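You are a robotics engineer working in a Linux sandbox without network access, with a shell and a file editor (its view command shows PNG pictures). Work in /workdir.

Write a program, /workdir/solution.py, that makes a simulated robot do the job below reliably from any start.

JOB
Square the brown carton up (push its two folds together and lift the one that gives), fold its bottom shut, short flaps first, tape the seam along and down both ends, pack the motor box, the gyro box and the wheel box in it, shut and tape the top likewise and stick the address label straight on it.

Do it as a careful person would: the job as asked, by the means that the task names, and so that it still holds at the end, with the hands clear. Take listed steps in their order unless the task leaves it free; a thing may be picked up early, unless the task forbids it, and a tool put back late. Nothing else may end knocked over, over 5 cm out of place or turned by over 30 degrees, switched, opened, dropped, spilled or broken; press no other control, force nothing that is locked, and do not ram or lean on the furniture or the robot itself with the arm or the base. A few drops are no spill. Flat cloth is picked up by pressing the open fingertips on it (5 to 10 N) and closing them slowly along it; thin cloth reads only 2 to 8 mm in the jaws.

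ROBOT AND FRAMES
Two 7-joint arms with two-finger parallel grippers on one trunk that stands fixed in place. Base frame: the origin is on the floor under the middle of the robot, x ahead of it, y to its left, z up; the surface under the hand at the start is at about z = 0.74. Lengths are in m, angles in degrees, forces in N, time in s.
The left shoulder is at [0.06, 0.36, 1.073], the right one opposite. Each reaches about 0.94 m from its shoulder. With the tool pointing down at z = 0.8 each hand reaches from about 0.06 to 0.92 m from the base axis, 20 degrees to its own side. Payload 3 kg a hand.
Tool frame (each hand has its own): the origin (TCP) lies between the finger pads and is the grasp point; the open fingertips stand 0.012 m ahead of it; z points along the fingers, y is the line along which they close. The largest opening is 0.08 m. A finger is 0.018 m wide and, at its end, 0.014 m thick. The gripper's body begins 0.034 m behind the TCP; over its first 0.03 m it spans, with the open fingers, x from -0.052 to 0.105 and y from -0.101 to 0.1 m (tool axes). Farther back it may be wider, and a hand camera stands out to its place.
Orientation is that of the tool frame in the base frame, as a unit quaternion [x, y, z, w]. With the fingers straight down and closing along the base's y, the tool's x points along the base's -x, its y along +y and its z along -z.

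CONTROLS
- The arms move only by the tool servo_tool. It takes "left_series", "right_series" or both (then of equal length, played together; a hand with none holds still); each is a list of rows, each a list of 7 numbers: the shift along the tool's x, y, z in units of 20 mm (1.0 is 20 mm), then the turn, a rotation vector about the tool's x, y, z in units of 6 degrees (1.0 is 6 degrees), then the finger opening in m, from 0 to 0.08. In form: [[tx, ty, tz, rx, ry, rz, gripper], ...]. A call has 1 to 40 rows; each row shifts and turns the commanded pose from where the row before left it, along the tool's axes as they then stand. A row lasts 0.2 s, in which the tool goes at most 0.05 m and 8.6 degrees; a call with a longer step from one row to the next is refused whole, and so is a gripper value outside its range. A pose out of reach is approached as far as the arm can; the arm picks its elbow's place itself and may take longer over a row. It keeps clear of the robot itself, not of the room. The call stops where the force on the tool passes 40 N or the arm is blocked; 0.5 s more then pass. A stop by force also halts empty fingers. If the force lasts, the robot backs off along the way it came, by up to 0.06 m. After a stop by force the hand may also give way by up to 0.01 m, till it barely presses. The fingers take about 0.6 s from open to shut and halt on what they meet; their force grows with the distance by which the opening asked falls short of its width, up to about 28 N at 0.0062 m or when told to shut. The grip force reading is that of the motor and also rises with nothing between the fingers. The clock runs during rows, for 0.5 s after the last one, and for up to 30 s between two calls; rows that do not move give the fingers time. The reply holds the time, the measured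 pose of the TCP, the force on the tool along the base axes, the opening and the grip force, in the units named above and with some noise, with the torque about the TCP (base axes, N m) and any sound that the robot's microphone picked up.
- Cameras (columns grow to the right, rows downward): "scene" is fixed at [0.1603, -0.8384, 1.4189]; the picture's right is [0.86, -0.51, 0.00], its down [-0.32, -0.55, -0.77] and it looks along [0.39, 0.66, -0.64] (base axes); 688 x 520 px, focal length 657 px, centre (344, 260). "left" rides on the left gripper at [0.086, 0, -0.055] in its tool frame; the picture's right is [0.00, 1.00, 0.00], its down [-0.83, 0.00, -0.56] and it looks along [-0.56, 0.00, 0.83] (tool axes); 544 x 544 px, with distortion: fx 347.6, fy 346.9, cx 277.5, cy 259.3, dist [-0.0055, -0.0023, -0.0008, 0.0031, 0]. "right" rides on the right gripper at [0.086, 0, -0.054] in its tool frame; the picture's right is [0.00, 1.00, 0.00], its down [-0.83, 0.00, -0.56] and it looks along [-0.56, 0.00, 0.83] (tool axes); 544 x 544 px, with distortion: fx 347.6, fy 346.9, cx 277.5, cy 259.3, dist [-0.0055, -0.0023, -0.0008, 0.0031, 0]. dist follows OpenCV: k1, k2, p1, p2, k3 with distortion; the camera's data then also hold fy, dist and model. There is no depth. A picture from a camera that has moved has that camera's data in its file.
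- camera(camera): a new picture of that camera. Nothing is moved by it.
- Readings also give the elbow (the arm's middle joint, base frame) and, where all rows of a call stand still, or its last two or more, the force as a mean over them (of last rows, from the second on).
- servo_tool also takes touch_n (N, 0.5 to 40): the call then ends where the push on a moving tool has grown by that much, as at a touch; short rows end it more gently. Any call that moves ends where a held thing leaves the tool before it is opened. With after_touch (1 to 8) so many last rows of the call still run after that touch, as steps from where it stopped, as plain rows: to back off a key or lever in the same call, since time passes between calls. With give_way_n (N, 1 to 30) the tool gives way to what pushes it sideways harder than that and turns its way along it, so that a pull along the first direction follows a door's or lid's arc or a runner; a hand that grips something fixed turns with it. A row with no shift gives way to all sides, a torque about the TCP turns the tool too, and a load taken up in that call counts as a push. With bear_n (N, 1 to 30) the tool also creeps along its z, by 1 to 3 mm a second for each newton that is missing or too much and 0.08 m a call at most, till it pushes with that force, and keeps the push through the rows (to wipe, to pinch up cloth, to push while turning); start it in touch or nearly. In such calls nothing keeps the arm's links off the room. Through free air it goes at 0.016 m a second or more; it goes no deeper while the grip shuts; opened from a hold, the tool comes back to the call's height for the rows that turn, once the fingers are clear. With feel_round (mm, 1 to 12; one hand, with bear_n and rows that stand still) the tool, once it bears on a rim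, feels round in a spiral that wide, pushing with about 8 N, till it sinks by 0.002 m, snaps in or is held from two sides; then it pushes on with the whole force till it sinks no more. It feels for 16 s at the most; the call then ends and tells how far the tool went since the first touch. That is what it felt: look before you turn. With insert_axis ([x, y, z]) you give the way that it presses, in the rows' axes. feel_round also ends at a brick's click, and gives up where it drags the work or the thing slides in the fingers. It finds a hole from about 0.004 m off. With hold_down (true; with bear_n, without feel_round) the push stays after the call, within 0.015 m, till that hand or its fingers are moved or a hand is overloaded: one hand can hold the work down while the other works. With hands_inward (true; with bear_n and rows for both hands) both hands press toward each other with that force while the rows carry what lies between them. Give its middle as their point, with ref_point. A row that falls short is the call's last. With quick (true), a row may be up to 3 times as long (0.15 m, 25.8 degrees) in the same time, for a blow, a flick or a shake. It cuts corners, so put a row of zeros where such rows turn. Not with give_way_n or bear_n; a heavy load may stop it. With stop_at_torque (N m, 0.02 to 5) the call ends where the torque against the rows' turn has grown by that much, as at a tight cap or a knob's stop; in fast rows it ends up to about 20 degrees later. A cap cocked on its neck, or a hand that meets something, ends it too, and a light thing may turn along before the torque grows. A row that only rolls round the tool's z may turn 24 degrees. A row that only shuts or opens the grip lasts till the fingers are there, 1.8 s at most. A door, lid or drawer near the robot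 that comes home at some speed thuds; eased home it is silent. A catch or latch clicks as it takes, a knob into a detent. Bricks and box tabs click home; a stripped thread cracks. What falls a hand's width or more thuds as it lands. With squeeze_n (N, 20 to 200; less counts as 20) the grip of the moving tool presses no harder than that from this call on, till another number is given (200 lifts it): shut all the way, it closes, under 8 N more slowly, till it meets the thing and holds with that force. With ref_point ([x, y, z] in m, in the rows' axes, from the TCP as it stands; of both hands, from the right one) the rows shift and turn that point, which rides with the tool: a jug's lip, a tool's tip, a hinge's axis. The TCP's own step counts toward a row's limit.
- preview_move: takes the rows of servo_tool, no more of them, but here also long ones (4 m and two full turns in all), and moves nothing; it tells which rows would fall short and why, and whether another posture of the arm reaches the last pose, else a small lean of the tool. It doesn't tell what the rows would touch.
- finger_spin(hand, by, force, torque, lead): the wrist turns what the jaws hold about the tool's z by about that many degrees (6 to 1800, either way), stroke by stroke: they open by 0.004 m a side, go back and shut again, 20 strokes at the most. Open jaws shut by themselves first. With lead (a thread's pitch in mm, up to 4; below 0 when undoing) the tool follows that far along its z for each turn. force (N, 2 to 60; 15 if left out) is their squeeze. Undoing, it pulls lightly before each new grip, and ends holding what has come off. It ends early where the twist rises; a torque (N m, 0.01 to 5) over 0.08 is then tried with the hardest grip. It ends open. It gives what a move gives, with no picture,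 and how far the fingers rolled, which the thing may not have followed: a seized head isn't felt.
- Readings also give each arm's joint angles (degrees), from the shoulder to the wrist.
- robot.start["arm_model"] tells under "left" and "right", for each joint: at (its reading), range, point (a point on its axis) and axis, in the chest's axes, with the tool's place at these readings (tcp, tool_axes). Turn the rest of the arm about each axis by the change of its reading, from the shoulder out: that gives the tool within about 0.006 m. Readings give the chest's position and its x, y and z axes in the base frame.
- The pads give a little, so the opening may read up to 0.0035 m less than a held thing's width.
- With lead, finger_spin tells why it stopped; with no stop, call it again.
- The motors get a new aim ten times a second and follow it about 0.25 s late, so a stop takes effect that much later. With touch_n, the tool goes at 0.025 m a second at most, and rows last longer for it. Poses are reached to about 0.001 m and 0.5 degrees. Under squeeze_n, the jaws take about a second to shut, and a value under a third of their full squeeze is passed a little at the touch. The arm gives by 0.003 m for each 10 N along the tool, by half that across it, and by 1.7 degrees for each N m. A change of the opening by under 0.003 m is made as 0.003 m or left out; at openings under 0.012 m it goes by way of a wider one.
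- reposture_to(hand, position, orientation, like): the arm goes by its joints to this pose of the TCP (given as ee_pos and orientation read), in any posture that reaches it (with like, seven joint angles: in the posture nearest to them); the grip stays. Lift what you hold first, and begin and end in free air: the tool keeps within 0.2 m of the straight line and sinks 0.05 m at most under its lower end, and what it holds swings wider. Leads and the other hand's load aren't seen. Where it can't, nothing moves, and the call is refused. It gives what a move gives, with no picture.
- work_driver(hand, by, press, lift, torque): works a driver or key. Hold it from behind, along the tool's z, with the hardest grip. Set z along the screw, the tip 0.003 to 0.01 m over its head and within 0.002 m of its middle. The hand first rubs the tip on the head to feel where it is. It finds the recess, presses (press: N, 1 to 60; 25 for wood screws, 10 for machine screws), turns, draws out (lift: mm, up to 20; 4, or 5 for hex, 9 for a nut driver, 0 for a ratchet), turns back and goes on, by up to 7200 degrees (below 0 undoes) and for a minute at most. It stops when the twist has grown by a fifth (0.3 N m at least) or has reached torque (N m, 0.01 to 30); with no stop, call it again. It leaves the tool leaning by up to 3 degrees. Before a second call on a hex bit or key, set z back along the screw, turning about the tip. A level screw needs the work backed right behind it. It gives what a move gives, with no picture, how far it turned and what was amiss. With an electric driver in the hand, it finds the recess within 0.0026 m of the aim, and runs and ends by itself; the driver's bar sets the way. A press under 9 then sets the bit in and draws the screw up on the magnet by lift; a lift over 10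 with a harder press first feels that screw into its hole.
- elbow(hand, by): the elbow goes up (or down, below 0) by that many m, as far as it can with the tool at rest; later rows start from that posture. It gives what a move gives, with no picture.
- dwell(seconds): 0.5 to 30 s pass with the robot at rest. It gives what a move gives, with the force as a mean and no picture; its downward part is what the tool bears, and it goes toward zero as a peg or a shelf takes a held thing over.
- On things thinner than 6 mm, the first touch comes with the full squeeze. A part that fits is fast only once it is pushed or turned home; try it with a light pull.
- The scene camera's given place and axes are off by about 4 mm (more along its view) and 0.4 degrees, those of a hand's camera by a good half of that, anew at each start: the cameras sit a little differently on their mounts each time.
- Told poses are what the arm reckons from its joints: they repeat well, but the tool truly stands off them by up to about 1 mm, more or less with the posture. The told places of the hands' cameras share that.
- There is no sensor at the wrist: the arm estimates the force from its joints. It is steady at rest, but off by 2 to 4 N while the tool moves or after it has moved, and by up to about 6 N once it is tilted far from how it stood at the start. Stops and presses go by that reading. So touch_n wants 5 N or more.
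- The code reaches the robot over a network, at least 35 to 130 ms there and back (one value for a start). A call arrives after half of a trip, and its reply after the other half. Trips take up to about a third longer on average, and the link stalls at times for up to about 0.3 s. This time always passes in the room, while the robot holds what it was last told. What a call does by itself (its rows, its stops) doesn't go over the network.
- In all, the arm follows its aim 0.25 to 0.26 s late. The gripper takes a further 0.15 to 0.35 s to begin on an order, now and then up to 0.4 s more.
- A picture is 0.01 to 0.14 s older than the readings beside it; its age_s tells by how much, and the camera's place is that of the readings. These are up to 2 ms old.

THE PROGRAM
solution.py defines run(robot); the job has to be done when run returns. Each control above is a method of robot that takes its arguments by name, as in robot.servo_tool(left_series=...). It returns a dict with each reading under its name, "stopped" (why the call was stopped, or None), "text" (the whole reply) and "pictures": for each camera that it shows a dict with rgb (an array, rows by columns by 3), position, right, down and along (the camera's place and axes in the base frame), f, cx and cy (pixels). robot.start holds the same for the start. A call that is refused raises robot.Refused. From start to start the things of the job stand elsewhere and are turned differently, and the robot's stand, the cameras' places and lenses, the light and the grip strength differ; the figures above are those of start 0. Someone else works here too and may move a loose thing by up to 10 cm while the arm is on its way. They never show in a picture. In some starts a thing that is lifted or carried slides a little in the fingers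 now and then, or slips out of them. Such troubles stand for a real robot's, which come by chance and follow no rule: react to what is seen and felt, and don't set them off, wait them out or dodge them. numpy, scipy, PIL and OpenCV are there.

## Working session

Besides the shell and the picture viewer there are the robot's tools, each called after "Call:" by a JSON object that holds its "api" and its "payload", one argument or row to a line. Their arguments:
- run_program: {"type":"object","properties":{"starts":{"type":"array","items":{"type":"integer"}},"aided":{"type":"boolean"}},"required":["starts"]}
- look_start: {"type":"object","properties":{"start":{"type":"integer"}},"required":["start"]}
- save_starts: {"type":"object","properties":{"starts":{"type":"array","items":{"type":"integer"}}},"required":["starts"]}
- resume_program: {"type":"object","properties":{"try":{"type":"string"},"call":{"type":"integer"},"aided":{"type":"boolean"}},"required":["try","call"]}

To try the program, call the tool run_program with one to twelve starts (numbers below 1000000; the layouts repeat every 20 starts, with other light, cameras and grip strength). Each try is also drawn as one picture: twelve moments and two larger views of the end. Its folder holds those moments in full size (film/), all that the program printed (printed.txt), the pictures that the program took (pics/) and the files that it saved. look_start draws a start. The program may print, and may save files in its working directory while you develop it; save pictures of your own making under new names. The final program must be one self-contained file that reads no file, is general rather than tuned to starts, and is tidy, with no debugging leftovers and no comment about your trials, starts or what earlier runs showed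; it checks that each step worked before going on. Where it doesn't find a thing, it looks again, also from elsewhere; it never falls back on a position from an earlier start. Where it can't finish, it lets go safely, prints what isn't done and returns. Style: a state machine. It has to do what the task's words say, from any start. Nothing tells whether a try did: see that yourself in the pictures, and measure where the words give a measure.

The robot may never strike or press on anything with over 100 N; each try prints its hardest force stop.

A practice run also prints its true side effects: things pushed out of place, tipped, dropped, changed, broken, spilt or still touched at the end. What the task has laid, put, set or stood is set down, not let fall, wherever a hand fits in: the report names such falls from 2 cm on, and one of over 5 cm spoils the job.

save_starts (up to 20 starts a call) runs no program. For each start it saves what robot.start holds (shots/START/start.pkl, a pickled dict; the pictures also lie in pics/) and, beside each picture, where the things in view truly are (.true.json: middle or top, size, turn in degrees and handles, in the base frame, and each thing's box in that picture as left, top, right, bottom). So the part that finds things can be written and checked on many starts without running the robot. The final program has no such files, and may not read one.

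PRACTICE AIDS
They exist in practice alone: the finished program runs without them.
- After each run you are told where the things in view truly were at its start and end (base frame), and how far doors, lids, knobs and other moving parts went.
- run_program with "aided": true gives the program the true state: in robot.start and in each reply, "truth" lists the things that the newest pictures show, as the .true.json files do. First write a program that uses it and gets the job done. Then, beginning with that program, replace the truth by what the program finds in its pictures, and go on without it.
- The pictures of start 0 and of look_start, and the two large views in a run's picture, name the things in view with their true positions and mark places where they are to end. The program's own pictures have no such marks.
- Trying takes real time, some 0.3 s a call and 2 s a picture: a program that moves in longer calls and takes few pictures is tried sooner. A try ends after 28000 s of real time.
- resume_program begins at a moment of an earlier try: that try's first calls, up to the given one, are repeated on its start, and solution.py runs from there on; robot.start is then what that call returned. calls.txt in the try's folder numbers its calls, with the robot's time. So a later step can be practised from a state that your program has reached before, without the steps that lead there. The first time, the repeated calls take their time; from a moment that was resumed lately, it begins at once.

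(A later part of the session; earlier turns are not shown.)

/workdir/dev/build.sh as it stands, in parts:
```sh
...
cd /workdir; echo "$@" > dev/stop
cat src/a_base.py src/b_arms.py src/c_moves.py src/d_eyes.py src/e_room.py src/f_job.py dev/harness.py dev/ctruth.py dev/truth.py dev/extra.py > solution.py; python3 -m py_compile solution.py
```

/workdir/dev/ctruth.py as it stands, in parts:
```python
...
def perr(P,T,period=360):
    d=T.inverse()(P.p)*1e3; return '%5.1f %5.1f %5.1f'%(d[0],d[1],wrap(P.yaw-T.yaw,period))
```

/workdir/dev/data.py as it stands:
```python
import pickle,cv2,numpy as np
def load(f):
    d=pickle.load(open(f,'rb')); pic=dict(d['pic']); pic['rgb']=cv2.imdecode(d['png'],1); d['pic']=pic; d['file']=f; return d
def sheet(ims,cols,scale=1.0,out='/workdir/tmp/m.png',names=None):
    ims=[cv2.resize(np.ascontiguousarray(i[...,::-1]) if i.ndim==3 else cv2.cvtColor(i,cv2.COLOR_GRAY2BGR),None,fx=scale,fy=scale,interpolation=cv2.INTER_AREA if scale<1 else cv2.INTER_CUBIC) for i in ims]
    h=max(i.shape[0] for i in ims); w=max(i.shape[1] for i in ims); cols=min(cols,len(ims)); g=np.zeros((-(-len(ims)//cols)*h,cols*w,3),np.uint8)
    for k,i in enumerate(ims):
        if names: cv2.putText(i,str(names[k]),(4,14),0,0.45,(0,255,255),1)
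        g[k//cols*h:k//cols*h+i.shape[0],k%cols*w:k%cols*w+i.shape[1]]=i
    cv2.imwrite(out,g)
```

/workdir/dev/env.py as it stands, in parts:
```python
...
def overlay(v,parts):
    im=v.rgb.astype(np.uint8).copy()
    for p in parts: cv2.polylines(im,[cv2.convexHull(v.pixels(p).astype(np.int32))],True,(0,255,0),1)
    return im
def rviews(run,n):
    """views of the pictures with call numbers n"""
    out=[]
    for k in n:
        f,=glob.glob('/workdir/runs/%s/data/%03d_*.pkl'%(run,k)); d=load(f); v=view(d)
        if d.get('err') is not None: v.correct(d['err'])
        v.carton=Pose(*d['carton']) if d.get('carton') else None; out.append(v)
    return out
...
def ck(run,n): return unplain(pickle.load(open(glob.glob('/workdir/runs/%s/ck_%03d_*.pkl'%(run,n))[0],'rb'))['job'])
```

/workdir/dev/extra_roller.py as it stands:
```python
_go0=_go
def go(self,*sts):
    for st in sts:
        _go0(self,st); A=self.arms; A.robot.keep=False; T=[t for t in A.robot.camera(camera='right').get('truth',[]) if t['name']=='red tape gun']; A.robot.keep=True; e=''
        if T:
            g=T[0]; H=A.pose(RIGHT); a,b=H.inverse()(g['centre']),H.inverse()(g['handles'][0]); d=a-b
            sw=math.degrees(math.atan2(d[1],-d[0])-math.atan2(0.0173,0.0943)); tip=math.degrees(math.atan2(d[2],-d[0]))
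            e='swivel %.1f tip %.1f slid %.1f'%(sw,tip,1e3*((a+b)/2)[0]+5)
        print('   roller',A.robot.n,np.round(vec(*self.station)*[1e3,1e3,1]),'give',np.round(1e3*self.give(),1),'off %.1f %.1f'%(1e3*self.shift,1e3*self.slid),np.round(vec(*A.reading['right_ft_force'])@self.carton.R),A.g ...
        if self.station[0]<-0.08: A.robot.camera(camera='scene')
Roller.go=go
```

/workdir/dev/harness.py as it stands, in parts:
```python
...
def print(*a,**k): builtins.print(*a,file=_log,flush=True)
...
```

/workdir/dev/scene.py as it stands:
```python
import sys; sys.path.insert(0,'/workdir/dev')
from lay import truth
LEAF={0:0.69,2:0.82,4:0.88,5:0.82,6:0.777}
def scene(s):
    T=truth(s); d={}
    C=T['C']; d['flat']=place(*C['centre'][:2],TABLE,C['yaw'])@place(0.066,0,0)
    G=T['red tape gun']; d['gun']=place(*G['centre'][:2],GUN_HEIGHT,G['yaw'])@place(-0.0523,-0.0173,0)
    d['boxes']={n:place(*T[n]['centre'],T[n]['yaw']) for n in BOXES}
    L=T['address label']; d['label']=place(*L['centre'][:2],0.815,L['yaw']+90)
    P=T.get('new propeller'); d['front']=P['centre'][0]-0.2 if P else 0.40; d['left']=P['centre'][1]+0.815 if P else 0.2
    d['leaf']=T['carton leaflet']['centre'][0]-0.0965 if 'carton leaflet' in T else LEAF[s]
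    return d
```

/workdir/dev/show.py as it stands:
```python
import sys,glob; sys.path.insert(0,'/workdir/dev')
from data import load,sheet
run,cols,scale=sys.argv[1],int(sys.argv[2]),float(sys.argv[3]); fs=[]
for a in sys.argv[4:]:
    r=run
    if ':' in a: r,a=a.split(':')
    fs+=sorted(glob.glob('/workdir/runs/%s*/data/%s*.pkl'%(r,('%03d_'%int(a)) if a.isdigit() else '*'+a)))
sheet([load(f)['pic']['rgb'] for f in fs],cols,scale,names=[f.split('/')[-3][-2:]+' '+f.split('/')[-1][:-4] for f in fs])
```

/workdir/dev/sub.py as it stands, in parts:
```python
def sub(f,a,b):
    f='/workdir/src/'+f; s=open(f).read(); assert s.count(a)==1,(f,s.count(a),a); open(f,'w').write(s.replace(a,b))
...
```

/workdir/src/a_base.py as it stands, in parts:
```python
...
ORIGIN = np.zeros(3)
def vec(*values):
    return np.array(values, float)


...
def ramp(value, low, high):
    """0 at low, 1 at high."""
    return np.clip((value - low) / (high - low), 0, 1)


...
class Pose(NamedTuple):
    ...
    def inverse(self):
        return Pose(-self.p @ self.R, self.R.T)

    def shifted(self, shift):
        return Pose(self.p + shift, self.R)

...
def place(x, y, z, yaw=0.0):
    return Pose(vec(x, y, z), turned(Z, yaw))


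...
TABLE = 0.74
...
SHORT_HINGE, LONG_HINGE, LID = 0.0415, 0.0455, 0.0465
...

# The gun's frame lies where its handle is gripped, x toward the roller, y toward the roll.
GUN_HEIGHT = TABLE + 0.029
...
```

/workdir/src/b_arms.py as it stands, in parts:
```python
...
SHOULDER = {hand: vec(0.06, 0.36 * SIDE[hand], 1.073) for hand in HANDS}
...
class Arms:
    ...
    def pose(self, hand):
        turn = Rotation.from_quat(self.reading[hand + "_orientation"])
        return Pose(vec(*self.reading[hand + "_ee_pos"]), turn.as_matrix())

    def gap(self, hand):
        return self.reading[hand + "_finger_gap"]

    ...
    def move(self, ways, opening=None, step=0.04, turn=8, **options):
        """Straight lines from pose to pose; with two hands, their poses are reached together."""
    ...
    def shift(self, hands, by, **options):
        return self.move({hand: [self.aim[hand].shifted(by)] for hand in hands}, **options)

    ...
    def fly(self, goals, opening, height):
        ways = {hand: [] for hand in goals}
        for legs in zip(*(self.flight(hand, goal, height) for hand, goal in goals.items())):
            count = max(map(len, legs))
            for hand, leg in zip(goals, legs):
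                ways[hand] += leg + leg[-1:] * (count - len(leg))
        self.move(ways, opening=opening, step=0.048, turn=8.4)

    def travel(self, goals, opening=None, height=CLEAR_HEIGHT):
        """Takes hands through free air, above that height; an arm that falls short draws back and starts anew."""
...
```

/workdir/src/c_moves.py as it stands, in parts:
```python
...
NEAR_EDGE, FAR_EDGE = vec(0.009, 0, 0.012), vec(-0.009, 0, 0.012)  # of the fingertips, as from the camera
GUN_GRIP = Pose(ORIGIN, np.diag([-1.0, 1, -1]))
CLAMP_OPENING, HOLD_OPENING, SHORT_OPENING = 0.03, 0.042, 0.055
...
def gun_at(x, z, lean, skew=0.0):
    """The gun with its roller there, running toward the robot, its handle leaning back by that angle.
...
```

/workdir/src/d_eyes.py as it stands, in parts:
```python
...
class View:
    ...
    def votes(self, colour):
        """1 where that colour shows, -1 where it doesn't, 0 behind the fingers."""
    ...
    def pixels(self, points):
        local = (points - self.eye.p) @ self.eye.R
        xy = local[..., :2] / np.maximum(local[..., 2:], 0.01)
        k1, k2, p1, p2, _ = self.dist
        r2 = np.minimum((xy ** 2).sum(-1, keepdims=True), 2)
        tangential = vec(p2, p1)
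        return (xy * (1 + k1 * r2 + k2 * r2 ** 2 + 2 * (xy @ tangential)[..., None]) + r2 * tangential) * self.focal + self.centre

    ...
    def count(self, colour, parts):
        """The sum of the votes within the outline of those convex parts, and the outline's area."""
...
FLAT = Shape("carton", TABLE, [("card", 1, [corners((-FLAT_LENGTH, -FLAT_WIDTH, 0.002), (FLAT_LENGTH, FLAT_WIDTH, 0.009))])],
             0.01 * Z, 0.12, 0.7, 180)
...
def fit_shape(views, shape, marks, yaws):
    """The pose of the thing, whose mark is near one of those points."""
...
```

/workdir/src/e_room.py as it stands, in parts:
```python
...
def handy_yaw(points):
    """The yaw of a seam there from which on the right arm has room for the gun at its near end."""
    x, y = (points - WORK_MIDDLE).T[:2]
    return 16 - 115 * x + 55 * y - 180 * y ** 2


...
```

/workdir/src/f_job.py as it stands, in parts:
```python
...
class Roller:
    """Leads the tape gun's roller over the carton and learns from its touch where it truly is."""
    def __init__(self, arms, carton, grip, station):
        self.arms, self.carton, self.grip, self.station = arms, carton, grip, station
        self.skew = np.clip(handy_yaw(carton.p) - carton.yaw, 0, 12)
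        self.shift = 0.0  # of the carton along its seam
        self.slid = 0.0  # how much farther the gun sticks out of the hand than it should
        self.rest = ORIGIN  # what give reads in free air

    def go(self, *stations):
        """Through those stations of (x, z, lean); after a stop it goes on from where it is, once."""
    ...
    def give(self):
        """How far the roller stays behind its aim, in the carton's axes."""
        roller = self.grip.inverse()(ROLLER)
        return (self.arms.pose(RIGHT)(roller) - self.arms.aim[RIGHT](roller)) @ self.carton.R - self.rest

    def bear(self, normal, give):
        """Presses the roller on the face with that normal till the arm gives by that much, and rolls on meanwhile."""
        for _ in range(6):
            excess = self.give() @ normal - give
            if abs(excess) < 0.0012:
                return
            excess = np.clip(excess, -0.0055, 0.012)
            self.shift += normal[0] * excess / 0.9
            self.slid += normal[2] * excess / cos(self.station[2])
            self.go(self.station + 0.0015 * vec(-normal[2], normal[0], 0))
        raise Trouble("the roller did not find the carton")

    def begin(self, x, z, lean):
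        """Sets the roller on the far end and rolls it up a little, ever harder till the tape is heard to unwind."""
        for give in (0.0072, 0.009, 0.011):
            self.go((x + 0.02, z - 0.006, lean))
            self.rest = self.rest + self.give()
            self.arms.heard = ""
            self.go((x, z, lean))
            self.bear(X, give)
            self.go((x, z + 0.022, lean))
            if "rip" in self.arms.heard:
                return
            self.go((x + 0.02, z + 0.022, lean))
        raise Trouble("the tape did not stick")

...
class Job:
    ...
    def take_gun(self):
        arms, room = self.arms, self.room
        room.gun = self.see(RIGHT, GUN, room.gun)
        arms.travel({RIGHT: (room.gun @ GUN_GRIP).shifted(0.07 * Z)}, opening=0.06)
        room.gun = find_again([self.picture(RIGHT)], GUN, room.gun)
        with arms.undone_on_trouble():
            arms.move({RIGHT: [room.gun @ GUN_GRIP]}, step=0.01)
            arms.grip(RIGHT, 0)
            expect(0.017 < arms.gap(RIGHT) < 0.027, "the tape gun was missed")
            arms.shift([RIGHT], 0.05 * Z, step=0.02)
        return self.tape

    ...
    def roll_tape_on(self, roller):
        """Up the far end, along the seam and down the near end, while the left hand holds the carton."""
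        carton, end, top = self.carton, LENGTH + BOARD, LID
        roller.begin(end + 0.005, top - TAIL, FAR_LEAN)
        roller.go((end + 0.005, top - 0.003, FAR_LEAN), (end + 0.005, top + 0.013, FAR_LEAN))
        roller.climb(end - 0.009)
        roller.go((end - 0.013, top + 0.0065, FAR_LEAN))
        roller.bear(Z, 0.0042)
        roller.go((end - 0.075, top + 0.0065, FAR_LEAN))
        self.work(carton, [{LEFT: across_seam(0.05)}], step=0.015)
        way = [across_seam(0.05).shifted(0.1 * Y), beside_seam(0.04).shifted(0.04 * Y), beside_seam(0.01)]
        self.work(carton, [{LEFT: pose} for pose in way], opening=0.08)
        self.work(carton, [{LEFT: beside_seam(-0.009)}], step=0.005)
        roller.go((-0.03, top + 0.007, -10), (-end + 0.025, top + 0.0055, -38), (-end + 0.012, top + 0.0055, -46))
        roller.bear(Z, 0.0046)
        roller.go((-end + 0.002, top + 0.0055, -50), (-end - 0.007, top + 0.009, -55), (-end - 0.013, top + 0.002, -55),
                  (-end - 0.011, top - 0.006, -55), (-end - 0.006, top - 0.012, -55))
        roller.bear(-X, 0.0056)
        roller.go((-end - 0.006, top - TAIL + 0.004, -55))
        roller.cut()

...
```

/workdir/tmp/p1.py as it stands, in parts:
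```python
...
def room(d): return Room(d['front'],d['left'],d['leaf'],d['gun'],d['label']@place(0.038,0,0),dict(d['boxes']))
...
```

Call:
{"api": "resume_program", "payload": {
  "try": "078_start45",
  "call": 192,
  "aided": true
}}

```text
start 45: the program ran to its end; ended at 483 s after 89 calls; force stops 0; side effects: none; picture: runs/081_start45/film.png
truly, at the start (base frame, m): brown carton middle [0.524, -0.073, 0.742], turned -90.0 degrees; motor box middle [0.421, 0.07, 0.758], turned 76.0 degrees; brown carton inside top [0.485, -0.073, 0.811], turned -90.0 degrees; gyro box middle [0.385, 0.201, 0.753], turned 51.0 degrees; wheel box middle [0.554, 0.21, 0.755], turned -135.0 degrees; address label middle [0.647, 0.13, 0.815], turned -90.0 degrees; brown carton back top flap middle [0.603, -0.207, 0.75], turned to 0.0 degrees (shut 90.0, open 0.0); brown carton right top flap middle [0.599, -0.235, 0.744], turned to -0.0 degrees (shut 90.0, open 0.0); brown carton back wall middle [0.524, -0.207, 0.75], turned to 178.0 degrees (shut 90.0, open 0.0); brown carton right wall middle [0.524, -0.235, 0.744], turned to 2.0 degrees (shut 90.0, open 0.0); label feeder middle [0.685, 0.13, 0.777], turned -90.0 degrees; red tape gun middle [0.553, -0.426, 0.769], turned 2.0 degrees; brown carton front top flap middle [0.603, -0.073, 0.742], turned to 0.0 degrees (shut 90.0, open 0.0); brown carton left top flap middle [0.599, -0.045, 0.748], turned to 0.0 degrees (shut 90.0, open 0.0); brown carton back bottom flap middle [0.445, -0.207, 0.75], turned to 0.0 degrees (shut 90.0, open 0.0); carton leaflet middle [0.918, -0.16, 0.873], turned -90.0 degrees
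truly, at the end (base frame, m): brown carton middle [0.507, -0.074, 0.853], turned -167.0 degrees; motor box middle [0.421, 0.07, 0.758], turned 76.0 degrees; gyro box middle [0.385, 0.201, 0.753], turned 51.0 degrees; new propeller middle [0.549, -0.56, 0.765], turned 0.0 degrees; thick washer middle [0.454, -0.652, 0.751], turned 90.0 degrees; red tape gun middle [0.552, -0.424, 0.769], turned -1.0 degrees; knurled nut middle [0.454, -0.704, 0.753], turned 90.0 degrees; brown carton front bottom flap middle [0.513, -0.101, 0.918], turned to 53.2 degrees (shut 90.0, open 0.0); brown carton back bottom flap middle [0.526, -0.184, 0.918], turned to 53.1 degrees (shut 90.0, open 0.0); spinner cone middle [0.454, -0.764, 0.771], turned 90.0 degrees; brown carton back wall middle [0.532, -0.21, 0.853], turned to 92.9 degrees (shut 90.0, open 0.0); brown carton right bottom flap middle [0.459, -0.158, 0.893], turned to 90.5 degrees (shut 90.0, open 0.0); brown carton right wall middle [0.425, -0.165, 0.853], turned to 87.1 degrees (shut 90.0, open 0.0); brown carton front top flap middle [0.507, -0.074, 0.774], turned to 0.2 degrees (shut 90.0, open 0.0); brown carton back top flap middle [0.532, -0.209, 0.774], turned to 1.6 degrees (shut 90.0, open 0.0)
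truly, parts that move: brown carton back top flap turns from 90 (shut) to 0 (open) degrees: 0 at the start, 0 to 2 on the way, 1.6 at the end; brown carton right top flap turns from 90 (shut) to 0 (open) degrees: -0 at the start, -0 to -0 on the way, -0 at the end; brown carton back wall turns from 90 (shut) to 0 (open) degrees: 178 at the start, 51 to 178 on the way, 92.9 at the end; brown carton right wall turns from 90 (shut) to 0 (open) degrees: 2 at the start, 2 to 129 on the way, 87.1 at the end; brown carton front top flap turns from 90 (shut) to 0 (open) degrees: 0 at the start, -0.2 to 1.3 on the way, 0.2 at the end; brown carton left top flap turns from 90 (shut) to 0 (open) degrees: 0 at the start, 0 to 0 on the way, 0 at the end; brown carton back bottom flap turns from 90 (shut) to 0 (open) degrees: 0 at the start, -1.6 to 90.4 on the way, 53.1 at the end; brown carton left bottom flap turns from 90 (shut) to 0 (open) degrees: 0 at the start, 0 to 154.6 on the way, 92.2 at the end
```

```bash
cd /workdir; cat runs/081*/log.txt
```

```text
resumed /workdir/runs/078_start45/ck_192_take_gun.pkl
   195 tape gun at 0.501 -0.445 2  q0.91
   198 tape gun at 0.503 -0.444 2 err   1.8   0.6   0.2 q0.89
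down [0.8 0.  1.4]
0.019 swivel 0.3 tip -0.2 slid 20.5 23.0 0.0218 [ 1.   0.8 -5.3] [-0.33  0.2   0.03]
    fast swivel -0.3 tip 0.2 slid 20.7
   212 tape gun at 0.504 -0.445 2 err   2.5   0.2   0.2 q0.89
down [0.2 1.1 1.5]
   STOP 216 stopped in row 4 (right hand): the held thing left the tool; the commanded pose is now the measured one
take_gun: a thing has slipped out of the fingers
  219 t=396  l[0.461 -0.159 0.916] F[0 0 4] g59.8 j4=120| r[0.517 -0.444 0.809] F[2 2 -1] g0.0 j4=143|  bbf=86.6 btf=1.8 fbf=87.2 lw=87.1 rbf=90.6 | C [0.505, -0.072, 0.853] yaw -166.0 tilt 90
      l [ 46  23   3 120 -49  10  60] elbow [0.2  0.21 1.33]
      r [-41  20  26 143 -24  21   5] elbow [ 0.22 -0.45  1.35]
== take_gun call 220 t=397
   223 tape gun at 0.498 -0.442 -1 err   0.2  -0.7   0.5 q0.93
   226 tape gun at 0.500 -0.441 -0 err   2.5   0.0   0.5 q0.89
down [0.2 3.7 2.9]
0.019 swivel 0.4 tip -0.2 slid 21.1 23.0 0.0218 [ 0.6 -2.5 -7. ] [ 0.4   0.68 -0.23]
    fast swivel -0.3 tip 0.2 slid 21.1
   240 tape gun at 0.500 -0.441 -0 err   2.4   0.4   0.5 q0.88
down [1.1 2.6 1.1]
0.013 swivel -0.3 tip 0.4 slid 14.5 23.1 0.0218 [-0.3 -0.3 -5. ] [0.44 0.54 0.  ]
    fast swivel 0.3 tip 0.7 slid 14.6
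   254 tape gun at 0.501 -0.440 -1 err   2.4   0.2   0.4 q0.88
down [2.2 2.  2. ]
0.007 swivel -0.1 tip -0.1 slid 8.9 22.8 0.0218 [-0.8 -1.4 -9.2] [-0.11 -0.06 -0.03]
    fast swivel -0.2 tip 7.4 slid 9.0
   268 tape gun at 0.501 -0.440 -0 err   2.5   0.2   0.5 q0.89
down [1.2 2.1 2.3]
0.0 swivel -0.3 tip 0.4 slid 2.0 23.0 0.0221 [ 0.6 -1.8 -5.7] [ 0.17  0.61 -0.06]
    fast swivel -0.1 tip 12.1 slid 1.2
end 281 482.9 not done: ['tape the bottom', 'pack the motor box', 'pack the gyro box', 'pack the wheel box', 'fold the top shut', 'tape the top', 'stick the label on']
```

```bash
cd /workdir; ls runs/080_start51/data | tail -32 | tr '\n' ' '; ls runs/080_start51/film; cat > tmp/k30.py <<'E'
exec(open('/workdir/dev/env.py').read())
import re
for d in sorted(glob.glob('/workdir/runs/07[4-8]*')):
    L=open(d+'/log.txt').read()
    for f in sorted(glob.glob(d+'/ck_*_tape.pkl')):
        if f.endswith('check_tape.pkl'): continue
        n=int(f.split('ck_')[1][:3]); J=ck(d.split('/')[-1],n); C=J['carton']
        skew=np.clip(handy_yaw(C.p)-C.yaw,0,12)
        G=C@gun_at(-0.0985-0.013,LID+0.002,-55,skew); e=G(vec(-0.1,0,0))
        seg=L.split('== tape call %d'%n)[-1].split('==')[0]
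        m=re.search(r'roller skew.*',seg)
        print(d[-11:],n,J['end'][:3],'C %.3f %.3f %.0f'%(*C.p[:2],C.yaw),'end',np.round(e,3),'d %.3f'%np.linalg.norm((e-SHOULDER[RIGHT])[:2]),m and m[0][7:], 'FAIL' if 'tape:' in seg else '')
E
python3 tmp/k30.py
```

```text
179_tape_right.pkl 211_tape_scene.pkl 214_tape_scene.pkl 217_tape_scene.pkl 220_tape_scene.pkl 223_tape_scene.pkl 226_tape_scene.pkl 229_tape_scene.pkl 232_tape_scene.pkl 235_tape_scene.pkl 238_tape_scene.pkl 241_tape_scene.pkl 244_tape_scene.pkl 247_tape_scene.pkl 250_tape_scene.pkl 253_tape_scene.pkl 00_342s.png
01_381s.png
02_383s.png
03_385s.png
04_388s.png
05_391s.png
06_392s.png
07_394s.png
08_396s.png
09_401s.png
10_404s.png
11_407s.png
074_start40 145 bot C 0.488 -0.231 10 end [ 0.162 -0.311  1.097] d 0.114 None 
074_start42 125 bot C 0.509 -0.101 15 end [ 0.191 -0.208  1.097] d 0.201 None 
074_start42 291 top C 0.481 -0.135 8 end [ 0.157 -0.226  1.031] d 0.165 None FAIL
074_start43 167 bot C 0.521 -0.203 11 end [ 0.194 -0.277  1.097] d 0.158 None FAIL
074_start44 137 bot C 0.554 -0.168 -3 end [ 0.218 -0.198  1.097] d 0.226 None FAIL
076_start42 161 bot C 0.514 -0.100 17 end [ 0.197 -0.208  1.097] d 0.205 skew 3 shift 6.6 slid 0.0 gap 22.1 
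076_start42 365 top C 0.503 -0.208 9 end [ 0.176 -0.287  1.031] d 0.138 skew 6 shift 6.1 slid 1.4 gap 22.1 
076_start43 163 bot C 0.516 -0.204 11 end [ 0.19  -0.28   1.097] d 0.152 skew 4 shift 3.8 slid 1.4 gap 21.8 
077_start43 367 top C 0.497 -0.266 15 end [ 0.175 -0.352  1.031] d 0.115 skew 0 shift 5.7 slid 0.0 gap 22.2 
078_start45 202 bot C 0.516 -0.139 14 end [ 0.195 -0.235  1.097] d 0.184 None FAIL
078_start45 280 bot C 0.518 -0.141 12 end [ 0.196 -0.233  1.097] d 0.186 None FAIL
078_start45 352 bot C 0.519 -0.143 12 end [ 0.196 -0.233  1.097] d 0.186 None FAIL
078_start45 414 bot C 0.522 -0.143 10 end [ 0.197 -0.23   1.097] d 0.189 None FAIL
078_start46 162 bot C 0.524 -0.170 10 end [ 0.198 -0.249  1.097] d 0.177 skew 6 shift 4.3 slid 0.0 gap 22.3 
078_start46 365 top C 0.519 -0.167 15 end [ 0.197 -0.259  1.031] d 0.171 skew 1 shift 12.2 slid 1.9 gap 23.0 FAIL
078_start47 172 bot C 0.527 -0.151 13 end [ 0.204 -0.238  1.097] d 0.189 skew 3 shift 2.8 slid 1.9 gap 22.1 
078_start47 399 top C 0.533 -0.142 17 end [ 0.214 -0.241  1.031] d 0.195 skew 0 shift 1.8 slid 3.0 gap 22.1 
078_start48 163 bot C 0.525 -0.187 12 end [ 0.2   -0.265  1.097] d 0.169 skew 2 shift 9.1 slid 0.0 gap 22.4 
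078_start48 368 top C 0.508 -0.191 16 end [ 0.188 -0.283  1.031] d 0.149 skew 0 shift 5.0 slid 0.0 gap 22.0 
078_start49 164 bot C 0.524 -0.051 17 end [ 0.207 -0.159  1.097] d 0.249 skew 3 shift 13.4 slid 2.2 gap 23.7 FAIL
078_start51 175 bot C 0.499 -0.184 15 end [ 0.179 -0.28   1.097] d 0.143 skew 3 shift -10.9 slid 0.0 gap 23.2 FAIL
078_start51 250 bot C 0.502 -0.184 14 end [ 0.18  -0.278  1.097] d 0.146 skew 3 shift 19.0 slid 0.0 gap 23.8 FAIL
078_start51 459 top C 0.504 -0.189 16 end [ 0.184 -0.284  1.031] d 0.145 skew 1 shift 14.4 slid 0.0 gap 23.1 FAIL
078_start52 152 bot C 0.529 -0.169 12 end [ 0.204 -0.25   1.097] d 0.182 None FAIL
078_start52 217 bot C 0.532 -0.170 11 end [ 0.206 -0.248  1.097] d 0.184 None FAIL
078_start52 289 bot C 0.533 -0.170 10 end [ 0.207 -0.246  1.097] d 0.186 None FAIL
078_start52 351 bot C 0.535 -0.170 9 end [ 0.208 -0.243  1.097] d 0.189 None FAIL
```

```bash
cd /workdir; python3 dev/show.py 080_start51 2 1.1 211 217 220 247
```

```text
(no output)
```

View /workdir/tmp/m.png

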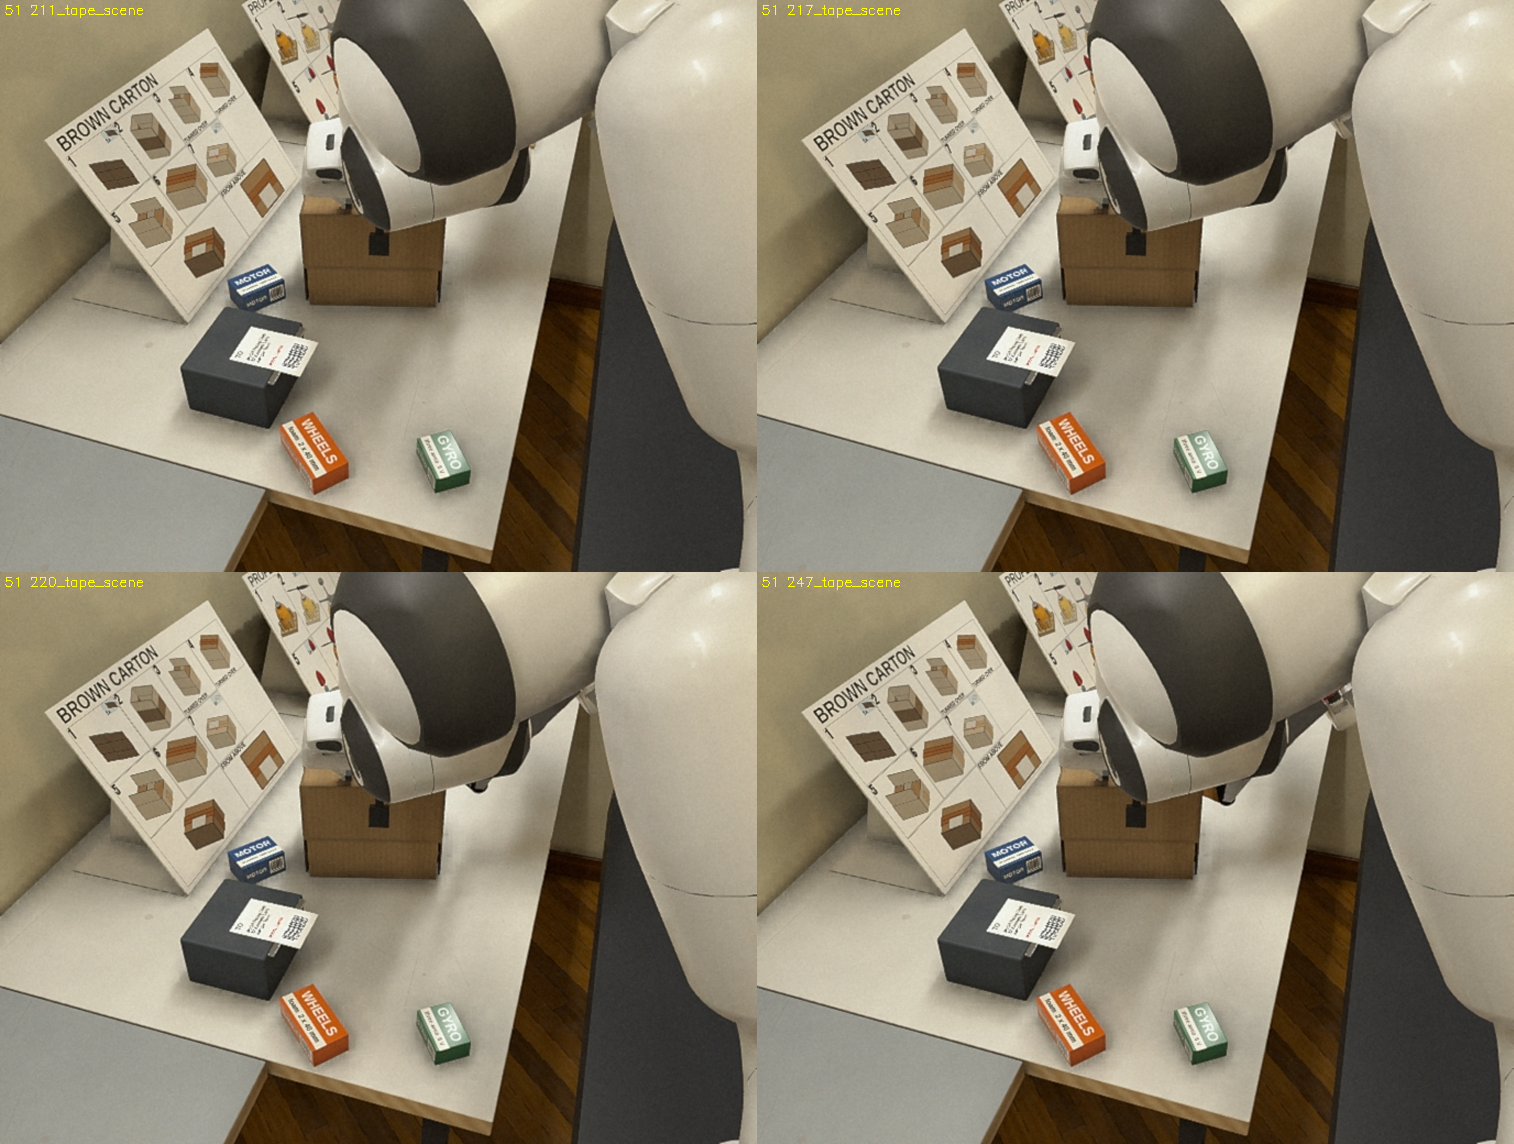

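```bash
cd /workdir; cat dev/lay.py | head -40; cat dev/scene.py | head -60; ls -t tmp/*.py | head -30; cat dev/dry.py | head -70
```

```text
import pickle,glob,numpy as np
def truth(s):
    T={}
    for f in sorted(glob.glob('/workdir/runs/04[678]_start%d/data/*.pkl'%(20+s))): T.update(pickle.load(open(f,'rb'))['T'])
    return T
if __name__=='__main__':
    for s in range(20):
        T=truth(s); f=lambda n:('%5.2f %5.2f %4.0f'%(*T[n]['centre'][:2],T[n]['yaw']) if n in T else '       -        ')
        print('%2d'%s,'|'.join(f(n) for n in('C','label feeder','red tape gun','carton leaflet','new propeller')))
import sys; sys.path.insert(0,'/workdir/dev')
from lay import truth
LEAF={0:0.69,2:0.82,4:0.88,5:0.82,6:0.777}
def scene(s):
    T=truth(s); d={}
    C=T['C']; d['flat']=place(*C['centre'][:2],TABLE,C['yaw'])@place(0.066,0,0)
    G=T['red tape gun']; d['gun']=place(*G['centre'][:2],GUN_HEIGHT,G['yaw'])@place(-0.0523,-0.0173,0)
    d['boxes']={n:place(*T[n]['centre'],T[n]['yaw']) for n in BOXES}
    L=T['address label']; d['label']=place(*L['centre'][:2],0.815,L['yaw']+90)
    P=T.get('new propeller'); d['front']=P['centre'][0]-0.2 if P else 0.40; d['left']=P['centre'][1]+0.815 if P else 0.2
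    d['leaf']=T['carton leaflet']['centre'][0]-0.0965 if 'carton leaflet' in T else LEAF[s]
    return d
tmp/k30.py
tmp/ed.py
tmp/g4.py
tmp/k22.py
tmp/g3.py
tmp/g2.py
tmp/g1.py
tmp/k21.py
tmp/k20.py
tmp/t2.py
tmp/t1.py
tmp/crop.py
tmp/tp.py
tmp/wb.py
tmp/g.py
tmp/k13.py
tmp/k12.py
tmp/f6.py
tmp/f5.py
tmp/f4.py
tmp/k11.py
tmp/v3.py
tmp/c1.py
tmp/m2.py
tmp/m3.py
tmp/m1.py
tmp/v2.py
tmp/f3.py
tmp/f2.py
tmp/f1.py
import sys; sys.path.insert(0,'/workdir/dev')
import kin, numpy as np
src=''.join(open('/workdir/src/'+f).read() for f in ('a_base.py','b_arms.py','c_moves.py'))
exec(src)
ARM={LEFT:kin.L,RIGHT:kin.Rr}
def check(hand,poses,q=None,show=1):
    a=ARM[hand]; out=a.path([(P.p,P.R) for P in poses],q=q,show=False)
    Q=np.array([o[0] for o in out]); ok=[o[1] for o in out]
    if show: print(hand[0],'ok' if all(ok) else 'BAD%s'%[i for i,o in enumerate(ok) if not o][:6],'min',Q.min(0).round().astype(int),'max',Q.max(0).round().astype(int))
    return Q,ok
def segdist(a,b,c,d):
    t=np.linspace(0,1,15)[:,None]; P=a+t*(b-a); Q=c+t*(d-c); return np.linalg.norm(P[:,None]-Q[None],axis=2).min()
def caps(h,q):
    p,R,P,A=ARM[h].fk(q)
    return dict(upper=(P[0],P[2],0.065),elbow=(P[2],P[3],0.065),fore=(P[3],P[4],0.065),wrist=(P[4],P[6]-R[:,2]*0.107,0.06),top=(P[6]-R[:,2]*0.14,P[6]-R[:,2]*0.0,0.05))
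def armgap(ql,qr):
    return min((round(segdist(a,b,c,d)-r-s,3),n,m) for n,(a,b,r) in caps(LEFT,ql).items() for m,(c,d,s) in caps(RIGHT,qr).items())
```

```bash
cd /workdir; cat > tmp/ed.py <<'E'
exec(open('/workdir/dev/sub.py').read())
sub('c_moves.py','GUN_GRIP = Pose(ORIGIN, np.diag','GUN_GRIP = Pose(0.017 * X, np.diag')
sub('a_base.py',"The gun's frame lies where its handle is gripped,","The gun's frame lies in its handle,")
sub('b_arms.py',"        self.move(ways, opening=opening, step=0.048, turn=8.4)","        pace = 0.55 if any(map(self.holds, goals)) else 1\n        self.move(ways, opening=opening, step=0.048 * pace, turn=8.4 * pace)")
sub('f_job.py',"""        self.rest = ORIGIN  # what give reads in free air
""","""        self.rest = ORIGIN  # what give reads in free air
        self.gap = arms.gap(RIGHT)
""")
sub('f_job.py','''        """Presses the roller on the face with that normal till the arm gives by that much, and rolls on meanwhile."""
        for _ in range(6):
            excess = self.give() @ normal - give
            if abs(excess) < 0.0012:
                return
''','''        """Presses the roller on the face with that normal till the arm gives by that much, or the jaws begin to."""
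        for _ in range(7):
            excess = self.give() @ normal - give
            if abs(excess) < 0.001 or 0.002 - give < excess < 0 and self.arms.gap(RIGHT) > self.gap + 0.0005:
                return
''')
sub('f_job.py',"(0.0072, 0.009, 0.011)","(0.006, 0.0075, 0.009)")
sub('f_job.py',"roller.bear(-X, 0.0056)","roller.bear(-X, 0.0048)")
sub('f_job.py',"arms.shift([RIGHT], 0.05 * Z, step=0.02)","arms.shift([RIGHT], 0.05 * Z, step=0.01)")
sub('f_job.py',"arms.travel({RIGHT: (room.gun @ GUN_GRIP).shifted(0.07 * Z)}, opening=0.06)","arms.travel({RIGHT: (room.gun @ GUN_GRIP).shifted(0.07 * Z)}, opening=0.05)")
E
python3 tmp/ed.py; cat dev/sub.py
sed -i 's/-vec(-52,17,0),1e3\*v.hand.inverse()(g\[.handles.\]\[0\])-vec(42,0,0)/-vec(-35,17,0),1e3*v.hand.inverse()(g["handles"][0])-vec(59,0,0)/' dev/truth.py; grep -n "vec(-35" dev/truth.py
cat > dev/extra.py <<'E'

def gunstate(A):
    A.robot.keep=False; T=[t for t in A.robot.camera(camera='right').get('truth',[]) if t['name']=='red tape gun']; A.robot.keep=True
    if not T: return 'unseen'
    g=T[0]; H=A.pose(RIGHT); a,b=H.inverse()(g['centre']),H.inverse()(g['handles'][0]); d=a-b
    sw=math.degrees(math.atan2(d[1],-d[0])-math.atan2(0.0173,0.0943)); tip=math.degrees(math.atan2(d[2],-d[0]))
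    return 'sw %.1f tip %.1f slid %.1f'%(sw,tip,1e3*((a+b)/2)[0]+5-17)
_go0=_go
def go(self,*sts):
    A=self.arms; h=len(A.heard); _go0(self,*sts); h=A.heard[h:]
    print('   r',A.robot.n,np.round(vec(*self.station)*[1e3,1e3,1]),'give',np.round(1e3*self.give(),1),'off %.1f %.1f'%(1e3*self.shift,1e3*self.slid),np.round(vec(*A.reading['right_ft_force'])@self.carton.R),'%.1f'%(1e3*A.gap(RIGHT)),gunstate(A),h.count('rip') or '','snap' if 'snap' in h else '')
Roller.go=go
E
cp dev/extra.py dev/extra_roller.py; dev/build.sh turn_over take_label trouble
```

```text
def sub(f,a,b):
    f='/workdir/src/'+f; s=open(f).read(); assert s.count(a)==1,(f,s.count(a),a); open(f,'w').write(s.replace(a,b))
def cut(f,a,b,new):
    f='/workdir/src/'+f; s=open(f).read(); assert s.count(a)==1,(f,s.count(a),a); i=s.index(a); j=s.index(b,i+1) if b else len(s); open(f,'w').write(s[:i]+new+s[j:])
43:        a,b=1e3*v.hand.inverse()(g['centre'])-vec(-35,17,0),1e3*v.hand.inverse()(g["handles"][0])-vec(59,0,0)
```

Call:
{"api": "resume_program", "payload": {
  "try": "078_start45",
  "call": 192,
  "aided": true
}}

```text
start 45: the program ran to its end; ended at 478 s after 81 calls; force stops 0; side effects: none; picture: runs/082_start45/film.png
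truly, at the start (base frame, m): brown carton middle [0.524, -0.073, 0.742], turned -90.0 degrees; motor box middle [0.421, 0.07, 0.758], turned 76.0 degrees; brown carton inside top [0.485, -0.073, 0.811], turned -90.0 degrees; gyro box middle [0.385, 0.201, 0.753], turned 51.0 degrees; wheel box middle [0.554, 0.21, 0.755], turned -135.0 degrees; address label middle [0.647, 0.13, 0.815], turned -90.0 degrees; brown carton back top flap middle [0.603, -0.207, 0.75], turned to 0.0 degrees (shut 90.0, open 0.0); brown carton right top flap middle [0.599, -0.235, 0.744], turned to -0.0 degrees (shut 90.0, open 0.0); brown carton back wall middle [0.524, -0.207, 0.75], turned to 178.0 degrees (shut 90.0, open 0.0); brown carton right wall middle [0.524, -0.235, 0.744], turned to 2.0 degrees (shut 90.0, open 0.0); label feeder middle [0.685, 0.13, 0.777], turned -90.0 degrees; red tape gun middle [0.553, -0.426, 0.769], turned 2.0 degrees; brown carton front top flap middle [0.603, -0.073, 0.742], turned to 0.0 degrees (shut 90.0, open 0.0); brown carton left top flap middle [0.599, -0.045, 0.748], turned to 0.0 degrees (shut 90.0, open 0.0); brown carton back bottom flap middle [0.445, -0.207, 0.75], turned to 0.0 degrees (shut 90.0, open 0.0); carton leaflet middle [0.918, -0.16, 0.873], turned -90.0 degrees
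truly, at the end (base frame, m): brown carton middle [0.505, -0.072, 0.853], turned -166.0 degrees; motor box middle [0.421, 0.07, 0.758], turned 76.0 degrees; brown carton inside top [0.522, -0.139, 0.892], turned -166.0 degrees; gyro box middle [0.385, 0.201, 0.753], turned 51.0 degrees; wheel box middle [0.546, 0.207, 0.755], turned -158.0 degrees; address label middle [0.647, 0.13, 0.815], turned -90.0 degrees; brown carton right bottom flap middle [0.459, -0.156, 0.893], turned to 90.6 degrees (shut 90.0, open 0.0); brown carton left bottom flap middle [0.579, -0.123, 0.892], turned to 92.2 degrees (shut 90.0, open 0.0); brown carton back bottom flap middle [0.524, -0.174, 0.898], turned to 90.1 degrees (shut 90.0, open 0.0); brown carton front bottom flap middle [0.514, -0.105, 0.897], turned to 90.4 degrees (shut 90.0, open 0.0); brown carton right wall middle [0.425, -0.163, 0.853], turned to 87.1 degrees (shut 90.0, open 0.0); brown carton left wall middle [0.613, -0.116, 0.853], turned to 87.1 degrees (shut 90.0, open 0.0); brown carton back wall middle [0.533, -0.208, 0.853], turned to 92.9 degrees (shut 90.0, open 0.0); brown carton right top flap middle [0.425, -0.163, 0.778], turned to -0.0 degrees (shut 90.0, open 0.0); brown carton left top flap middle [0.613, -0.116, 0.778], turned to 0.0 degrees (shut 90.0, open 0.0); brown carton back top flap middle [0.533, -0.207, 0.774], turned to 1.4 degrees (shut 90.0, open 0.0)
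truly, parts that move: brown carton back top flap turns from 90 (shut) to 0 (open) degrees: 0 at the start, 0 to 2 on the way, 1.4 at the end; brown carton right top flap turns from 90 (shut) to 0 (open) degrees: -0 at the start, -0 to -0 on the way, -0 at the end; brown carton back wall turns from 90 (shut) to 0 (open) degrees: 178 at the start, 92.9 to 178 on the way, 92.9 at the end; brown carton right wall turns from 90 (shut) to 0 (open) degrees: 2 at the start, 2 to 87.1 on the way, 87.1 at the end; brown carton front top flap turns from 90 (shut) to 0 (open) degrees: 0 at the start, -0.2 to 0.9 on the way, 0 at the end; brown carton left top flap turns from 90 (shut) to 0 (open) degrees: 0 at the start, 0 to 0 on the way, 0 at the end; brown carton back bottom flap turns from 90 (shut) to 0 (open) degrees: 0 at the start, 0 to 90.4 on the way, 90.1 at the end; brown carton right bottom flap turns from 90 (shut) to 0 (open) degrees: 90.6 at the start, 90.6 to 90.6 on the way, 90.6 at the end
```

```bash
cd /workdir; cat runs/082*/log.txt
```

```text
resumed /workdir/runs/078_start45/ck_192_take_gun.pkl
   195 tape gun at 0.501 -0.445 2 err  -0.6   0.0   0.3 q0.92
   198 tape gun at 0.503 -0.445 2 err   1.7   0.4   0.3 q0.86
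== tape call 202 t=376
   r 208 [124. -11.  15.] give [-0.1  0.1 -1.5] off 0.0 0.0 [ 4.  1. -1.] 22.1 sw -0.4 tip -0.1 slid 0.5  
   r 210 [104.  -5.  15.] give [ 5.3 -0.7 -1.5] off 0.0 0.0 [ 9.  0. -3.] 22.5 sw 1.7 tip -0.3 slid 0.1  
   r 212 [104.  16.  15.] give [ 4.1 -1.2 -1. ] off 0.0 0.0 [ 8.  1. -4.] 22.5 sw 2.1 tip -0.0 slid -0.2 1 
   r 214 [104.  60.  15.] give [-0.7 -0.3  0.1] off 0.0 0.0 [ 3.  1. -4.] 22.1 sw 0.2 tip -0.1 slid -0.6 1 
   r 216 [100.  60.  15.] give [-0.4 -0.4  0.2] off 0.0 0.0 [ 4.  2. -4.] 22.1 sw 0.4 tip 0.6 slid -0.5  
   r 218 [96. 60. 15.] give [-0.4 -0.8  0.1] off 0.0 0.0 [ 4.  0. -2.] 22.1 sw 0.3 tip -0.0 slid -0.5  
   r 220 [92. 60. 15.] give [-0.4 -0.4  0.6] off 0.0 0.0 [ 3.  0. -2.] 22.1 sw 0.3 tip -0.0 slid -1.0  
   r 222 [88. 60. 15.] give [-0.8 -1.1  0.8] off 0.0 0.0 [ 4.  1. -3.] 22.1 sw 0.4 tip 0.5 slid -1.2  
   r 224 [86. 53. 15.] give [-2.8 -0.   5.7] off 0.0 0.0 [ 5. -0.  8.] 22.1 sw -0.1 tip 0.2 slid -0.8 1 
   r 226 [84. 53. 15.] give [-1.8 -0.4  3.9] off 0.0 1.6 [ 5. -1.  5.] 22.1 sw -0.3 tip 0.3 slid -0.6  
   r 228 [24. 53. 15.] give [-2.3 -0.3  4.2] off 0.0 1.6 [4. 2. 6.] 22.1 sw -0.2 tip 0.2 slid -0.8 2 
   r 233 [-87.  52. -46.] give [ 3.2 -0.8  4.1] off 0.0 1.6 [ 4. -1.  7.] 22.1 sw 1.2 tip 0.2 slid -0.1 3 
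   r 235 [-105.   34.  -55.] give [-1.3 -0.8 -1.2] off 0.0 1.6 [-1.  2. -2.] 22.1 sw -0.3 tip -0.4 slid -0.5  
   r 237 [-105.   33.  -55.] give [-3.   0.2 -1.9] off 3.9 1.6 [-3.  1. -2.] 22.3 sw -1.3 tip -0.2 slid -1.3  
   r 239 [-105.   32.  -55.] give [-2.8  0.1 -2. ] off 5.9 1.6 [-2.  1. -1.] 22.5 sw -2.6 tip -0.1 slid -1.3 1 
   r 241 [-105.   30.  -55.] give [-2.8 -0.3 -2.5] off 8.1 1.6 [-2.  0. -0.] 22.9 sw -3.4 tip -0.4 slid -1.3  
   r 243 [-105.   -1.  -55.] give [-2.6  0.3 -1.9] off 8.1 1.6 [-2.  1. -2.] 22.9 sw -2.7 tip -0.6 slid -1.1  
   SOUND 245 ['snap']
   r 245 [-105.   -5.  -47.] give [-2.1 -1.2 -1. ] off 8.1 1.6 [-3.  1. -1.] 22.9 sw -3.0 tip -0.6 slid -1.6  snap
   roller skew 4 shift 8.1 slid 1.6 gap 22.9
   r 247 [-95. 126.   0.] give [ 1.9 -0.6 -0.3] off 8.1 1.6 [ 3. -0. -2.] 22.1 sw -0.4 tip -0.1 slid -1.6  
== put_gun_back call 250 t=440
== check_tape call 262 t=465
   267 carton at 0.519 -0.139 15 flaps 90 90 90 90 (92 91 90 90) err   0.5   1.0   0.7 sh 87.1 q0.96
   272 taped True
== turn_over call 273 t=478
end 273 478.3 not done: ['pack the motor box', 'pack the gyro box', 'pack the wheel box', 'fold the top shut', 'tape the top', 'stick the label on']
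```

```bash
cd /workdir; : > dev/extra.py; cat > tmp/k31.py <<'E'
exec(open('/workdir/dev/env.py').read())
ims=[];names=[]
for run,ns in (('078_start45',(4,9)),('078_start47',(4,9)),('078_start52',(4,9)),('078_start51',(4,9))):
    for v in rviews(run,ns[:1]):
        t=v.T.get('motor box')
        c=v.pixels(vec(*t['centre'])[None])[0].astype(int); x,y=np.clip(c-70,0,544-140)
        crop=lambda im:cv2.resize(im[y:y+140,x:x+140],None,fx=2,fy=2,interpolation=cv2.INTER_NEAREST)
        g=lambda m,lo,hi:np.repeat((255*ramp(m,lo,hi)).astype(np.uint8)[...,None],3,2)
        ims+=[crop(v.rgb.astype(np.uint8)),crop(g(-v.red-v.yellow,-0.1,0.6)),crop(g(v.votes('motor box'),-1,1)),crop(g(v.bright,-2,0.3))]; names+=[run[-2:],'blue','votes','bright']
        print(run,v.white)
sheet(ims,4,1,names=names)
E
python3 tmp/k31.py; ls runs/078_start45/data | head -5
```

```text
078_start45 [0.001 0.08  5.111]
078_start47 [0.148 0.195 5.161]
078_start52 [0.075 0.14  5.185]
078_start51 [0.038 0.106 5.267]
004_survey_left.pkl
006_survey_right.pkl
009_survey_left.pkl
011_survey_right.pkl
018_survey_left.pkl
```

View /workdir/tmp/m.png

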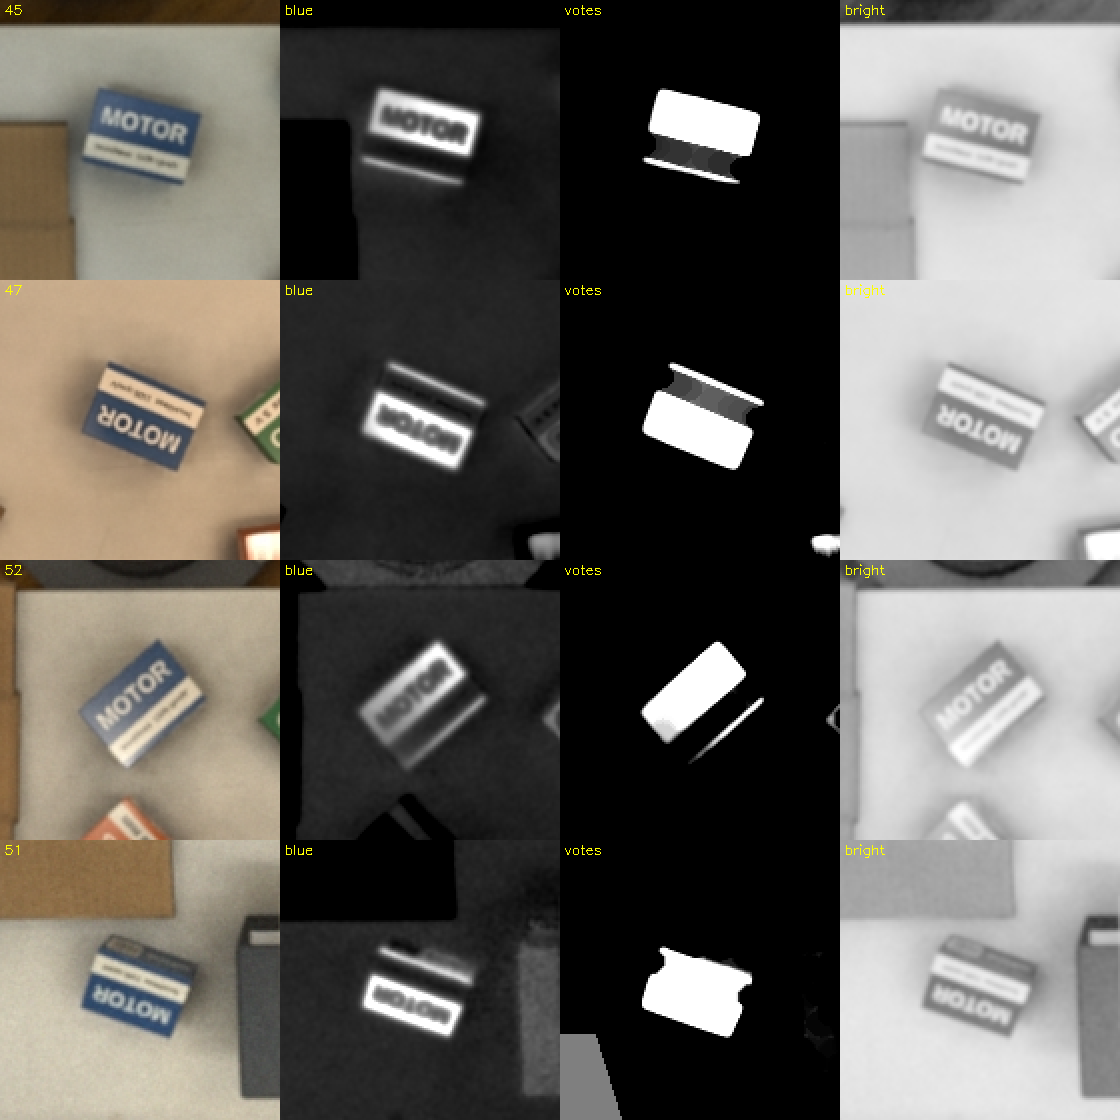

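```bash
cd /workdir; cat > tmp/k32.py <<'E'
exec(open('/workdir/dev/env.py').read())
ims=[];names=[]
for run,n in (('078_start45',72),('078_start48',33),('078_start50',44),('078_start52',21)):
    v,=rviews(run,[n-0]) if glob.glob('/workdir/runs/%s/data/%03d_*'%(run,n)) else None
    t=v.T['C']; Q=place(*t['centre'][:2],TABLE,t['yaw'])@place(0.069,0,0)
    try: P=fit_shape([v],FLAT,[Q(FLAT.mark)],[Q.yaw]); print(perr(P,Q,180))
    except Trouble: P=Q
    part=FLAT.layers[0][2][0]
    im=overlay(v,[P(part)]); cv2.polylines(im,[cv2.convexHull(v.pixels(Q(part)).astype(np.int32))],True,(255,0,0),1)
    ims+=[im]; names+=[run[-2:]]
sheet(ims,2,1.2,names=names)
E
python3 tmp/k32.py; grep -A3 "== place_flat call 66" runs/078_start45/log.txt
```

```text
  7.6   6.3   4.5
  7.4   8.0   3.3
  8.6  -3.3   4.5
  5.1   5.1   3.5
== place_flat call 66 t=80
   69 carton at 0.479 -0.175 71 err   0.1  -2.0  -0.5 q0.97
   72 carton at 0.484 -0.186 -104 err   9.2   6.6   4.6 q0.89
== place_flat call 77 t=95
```

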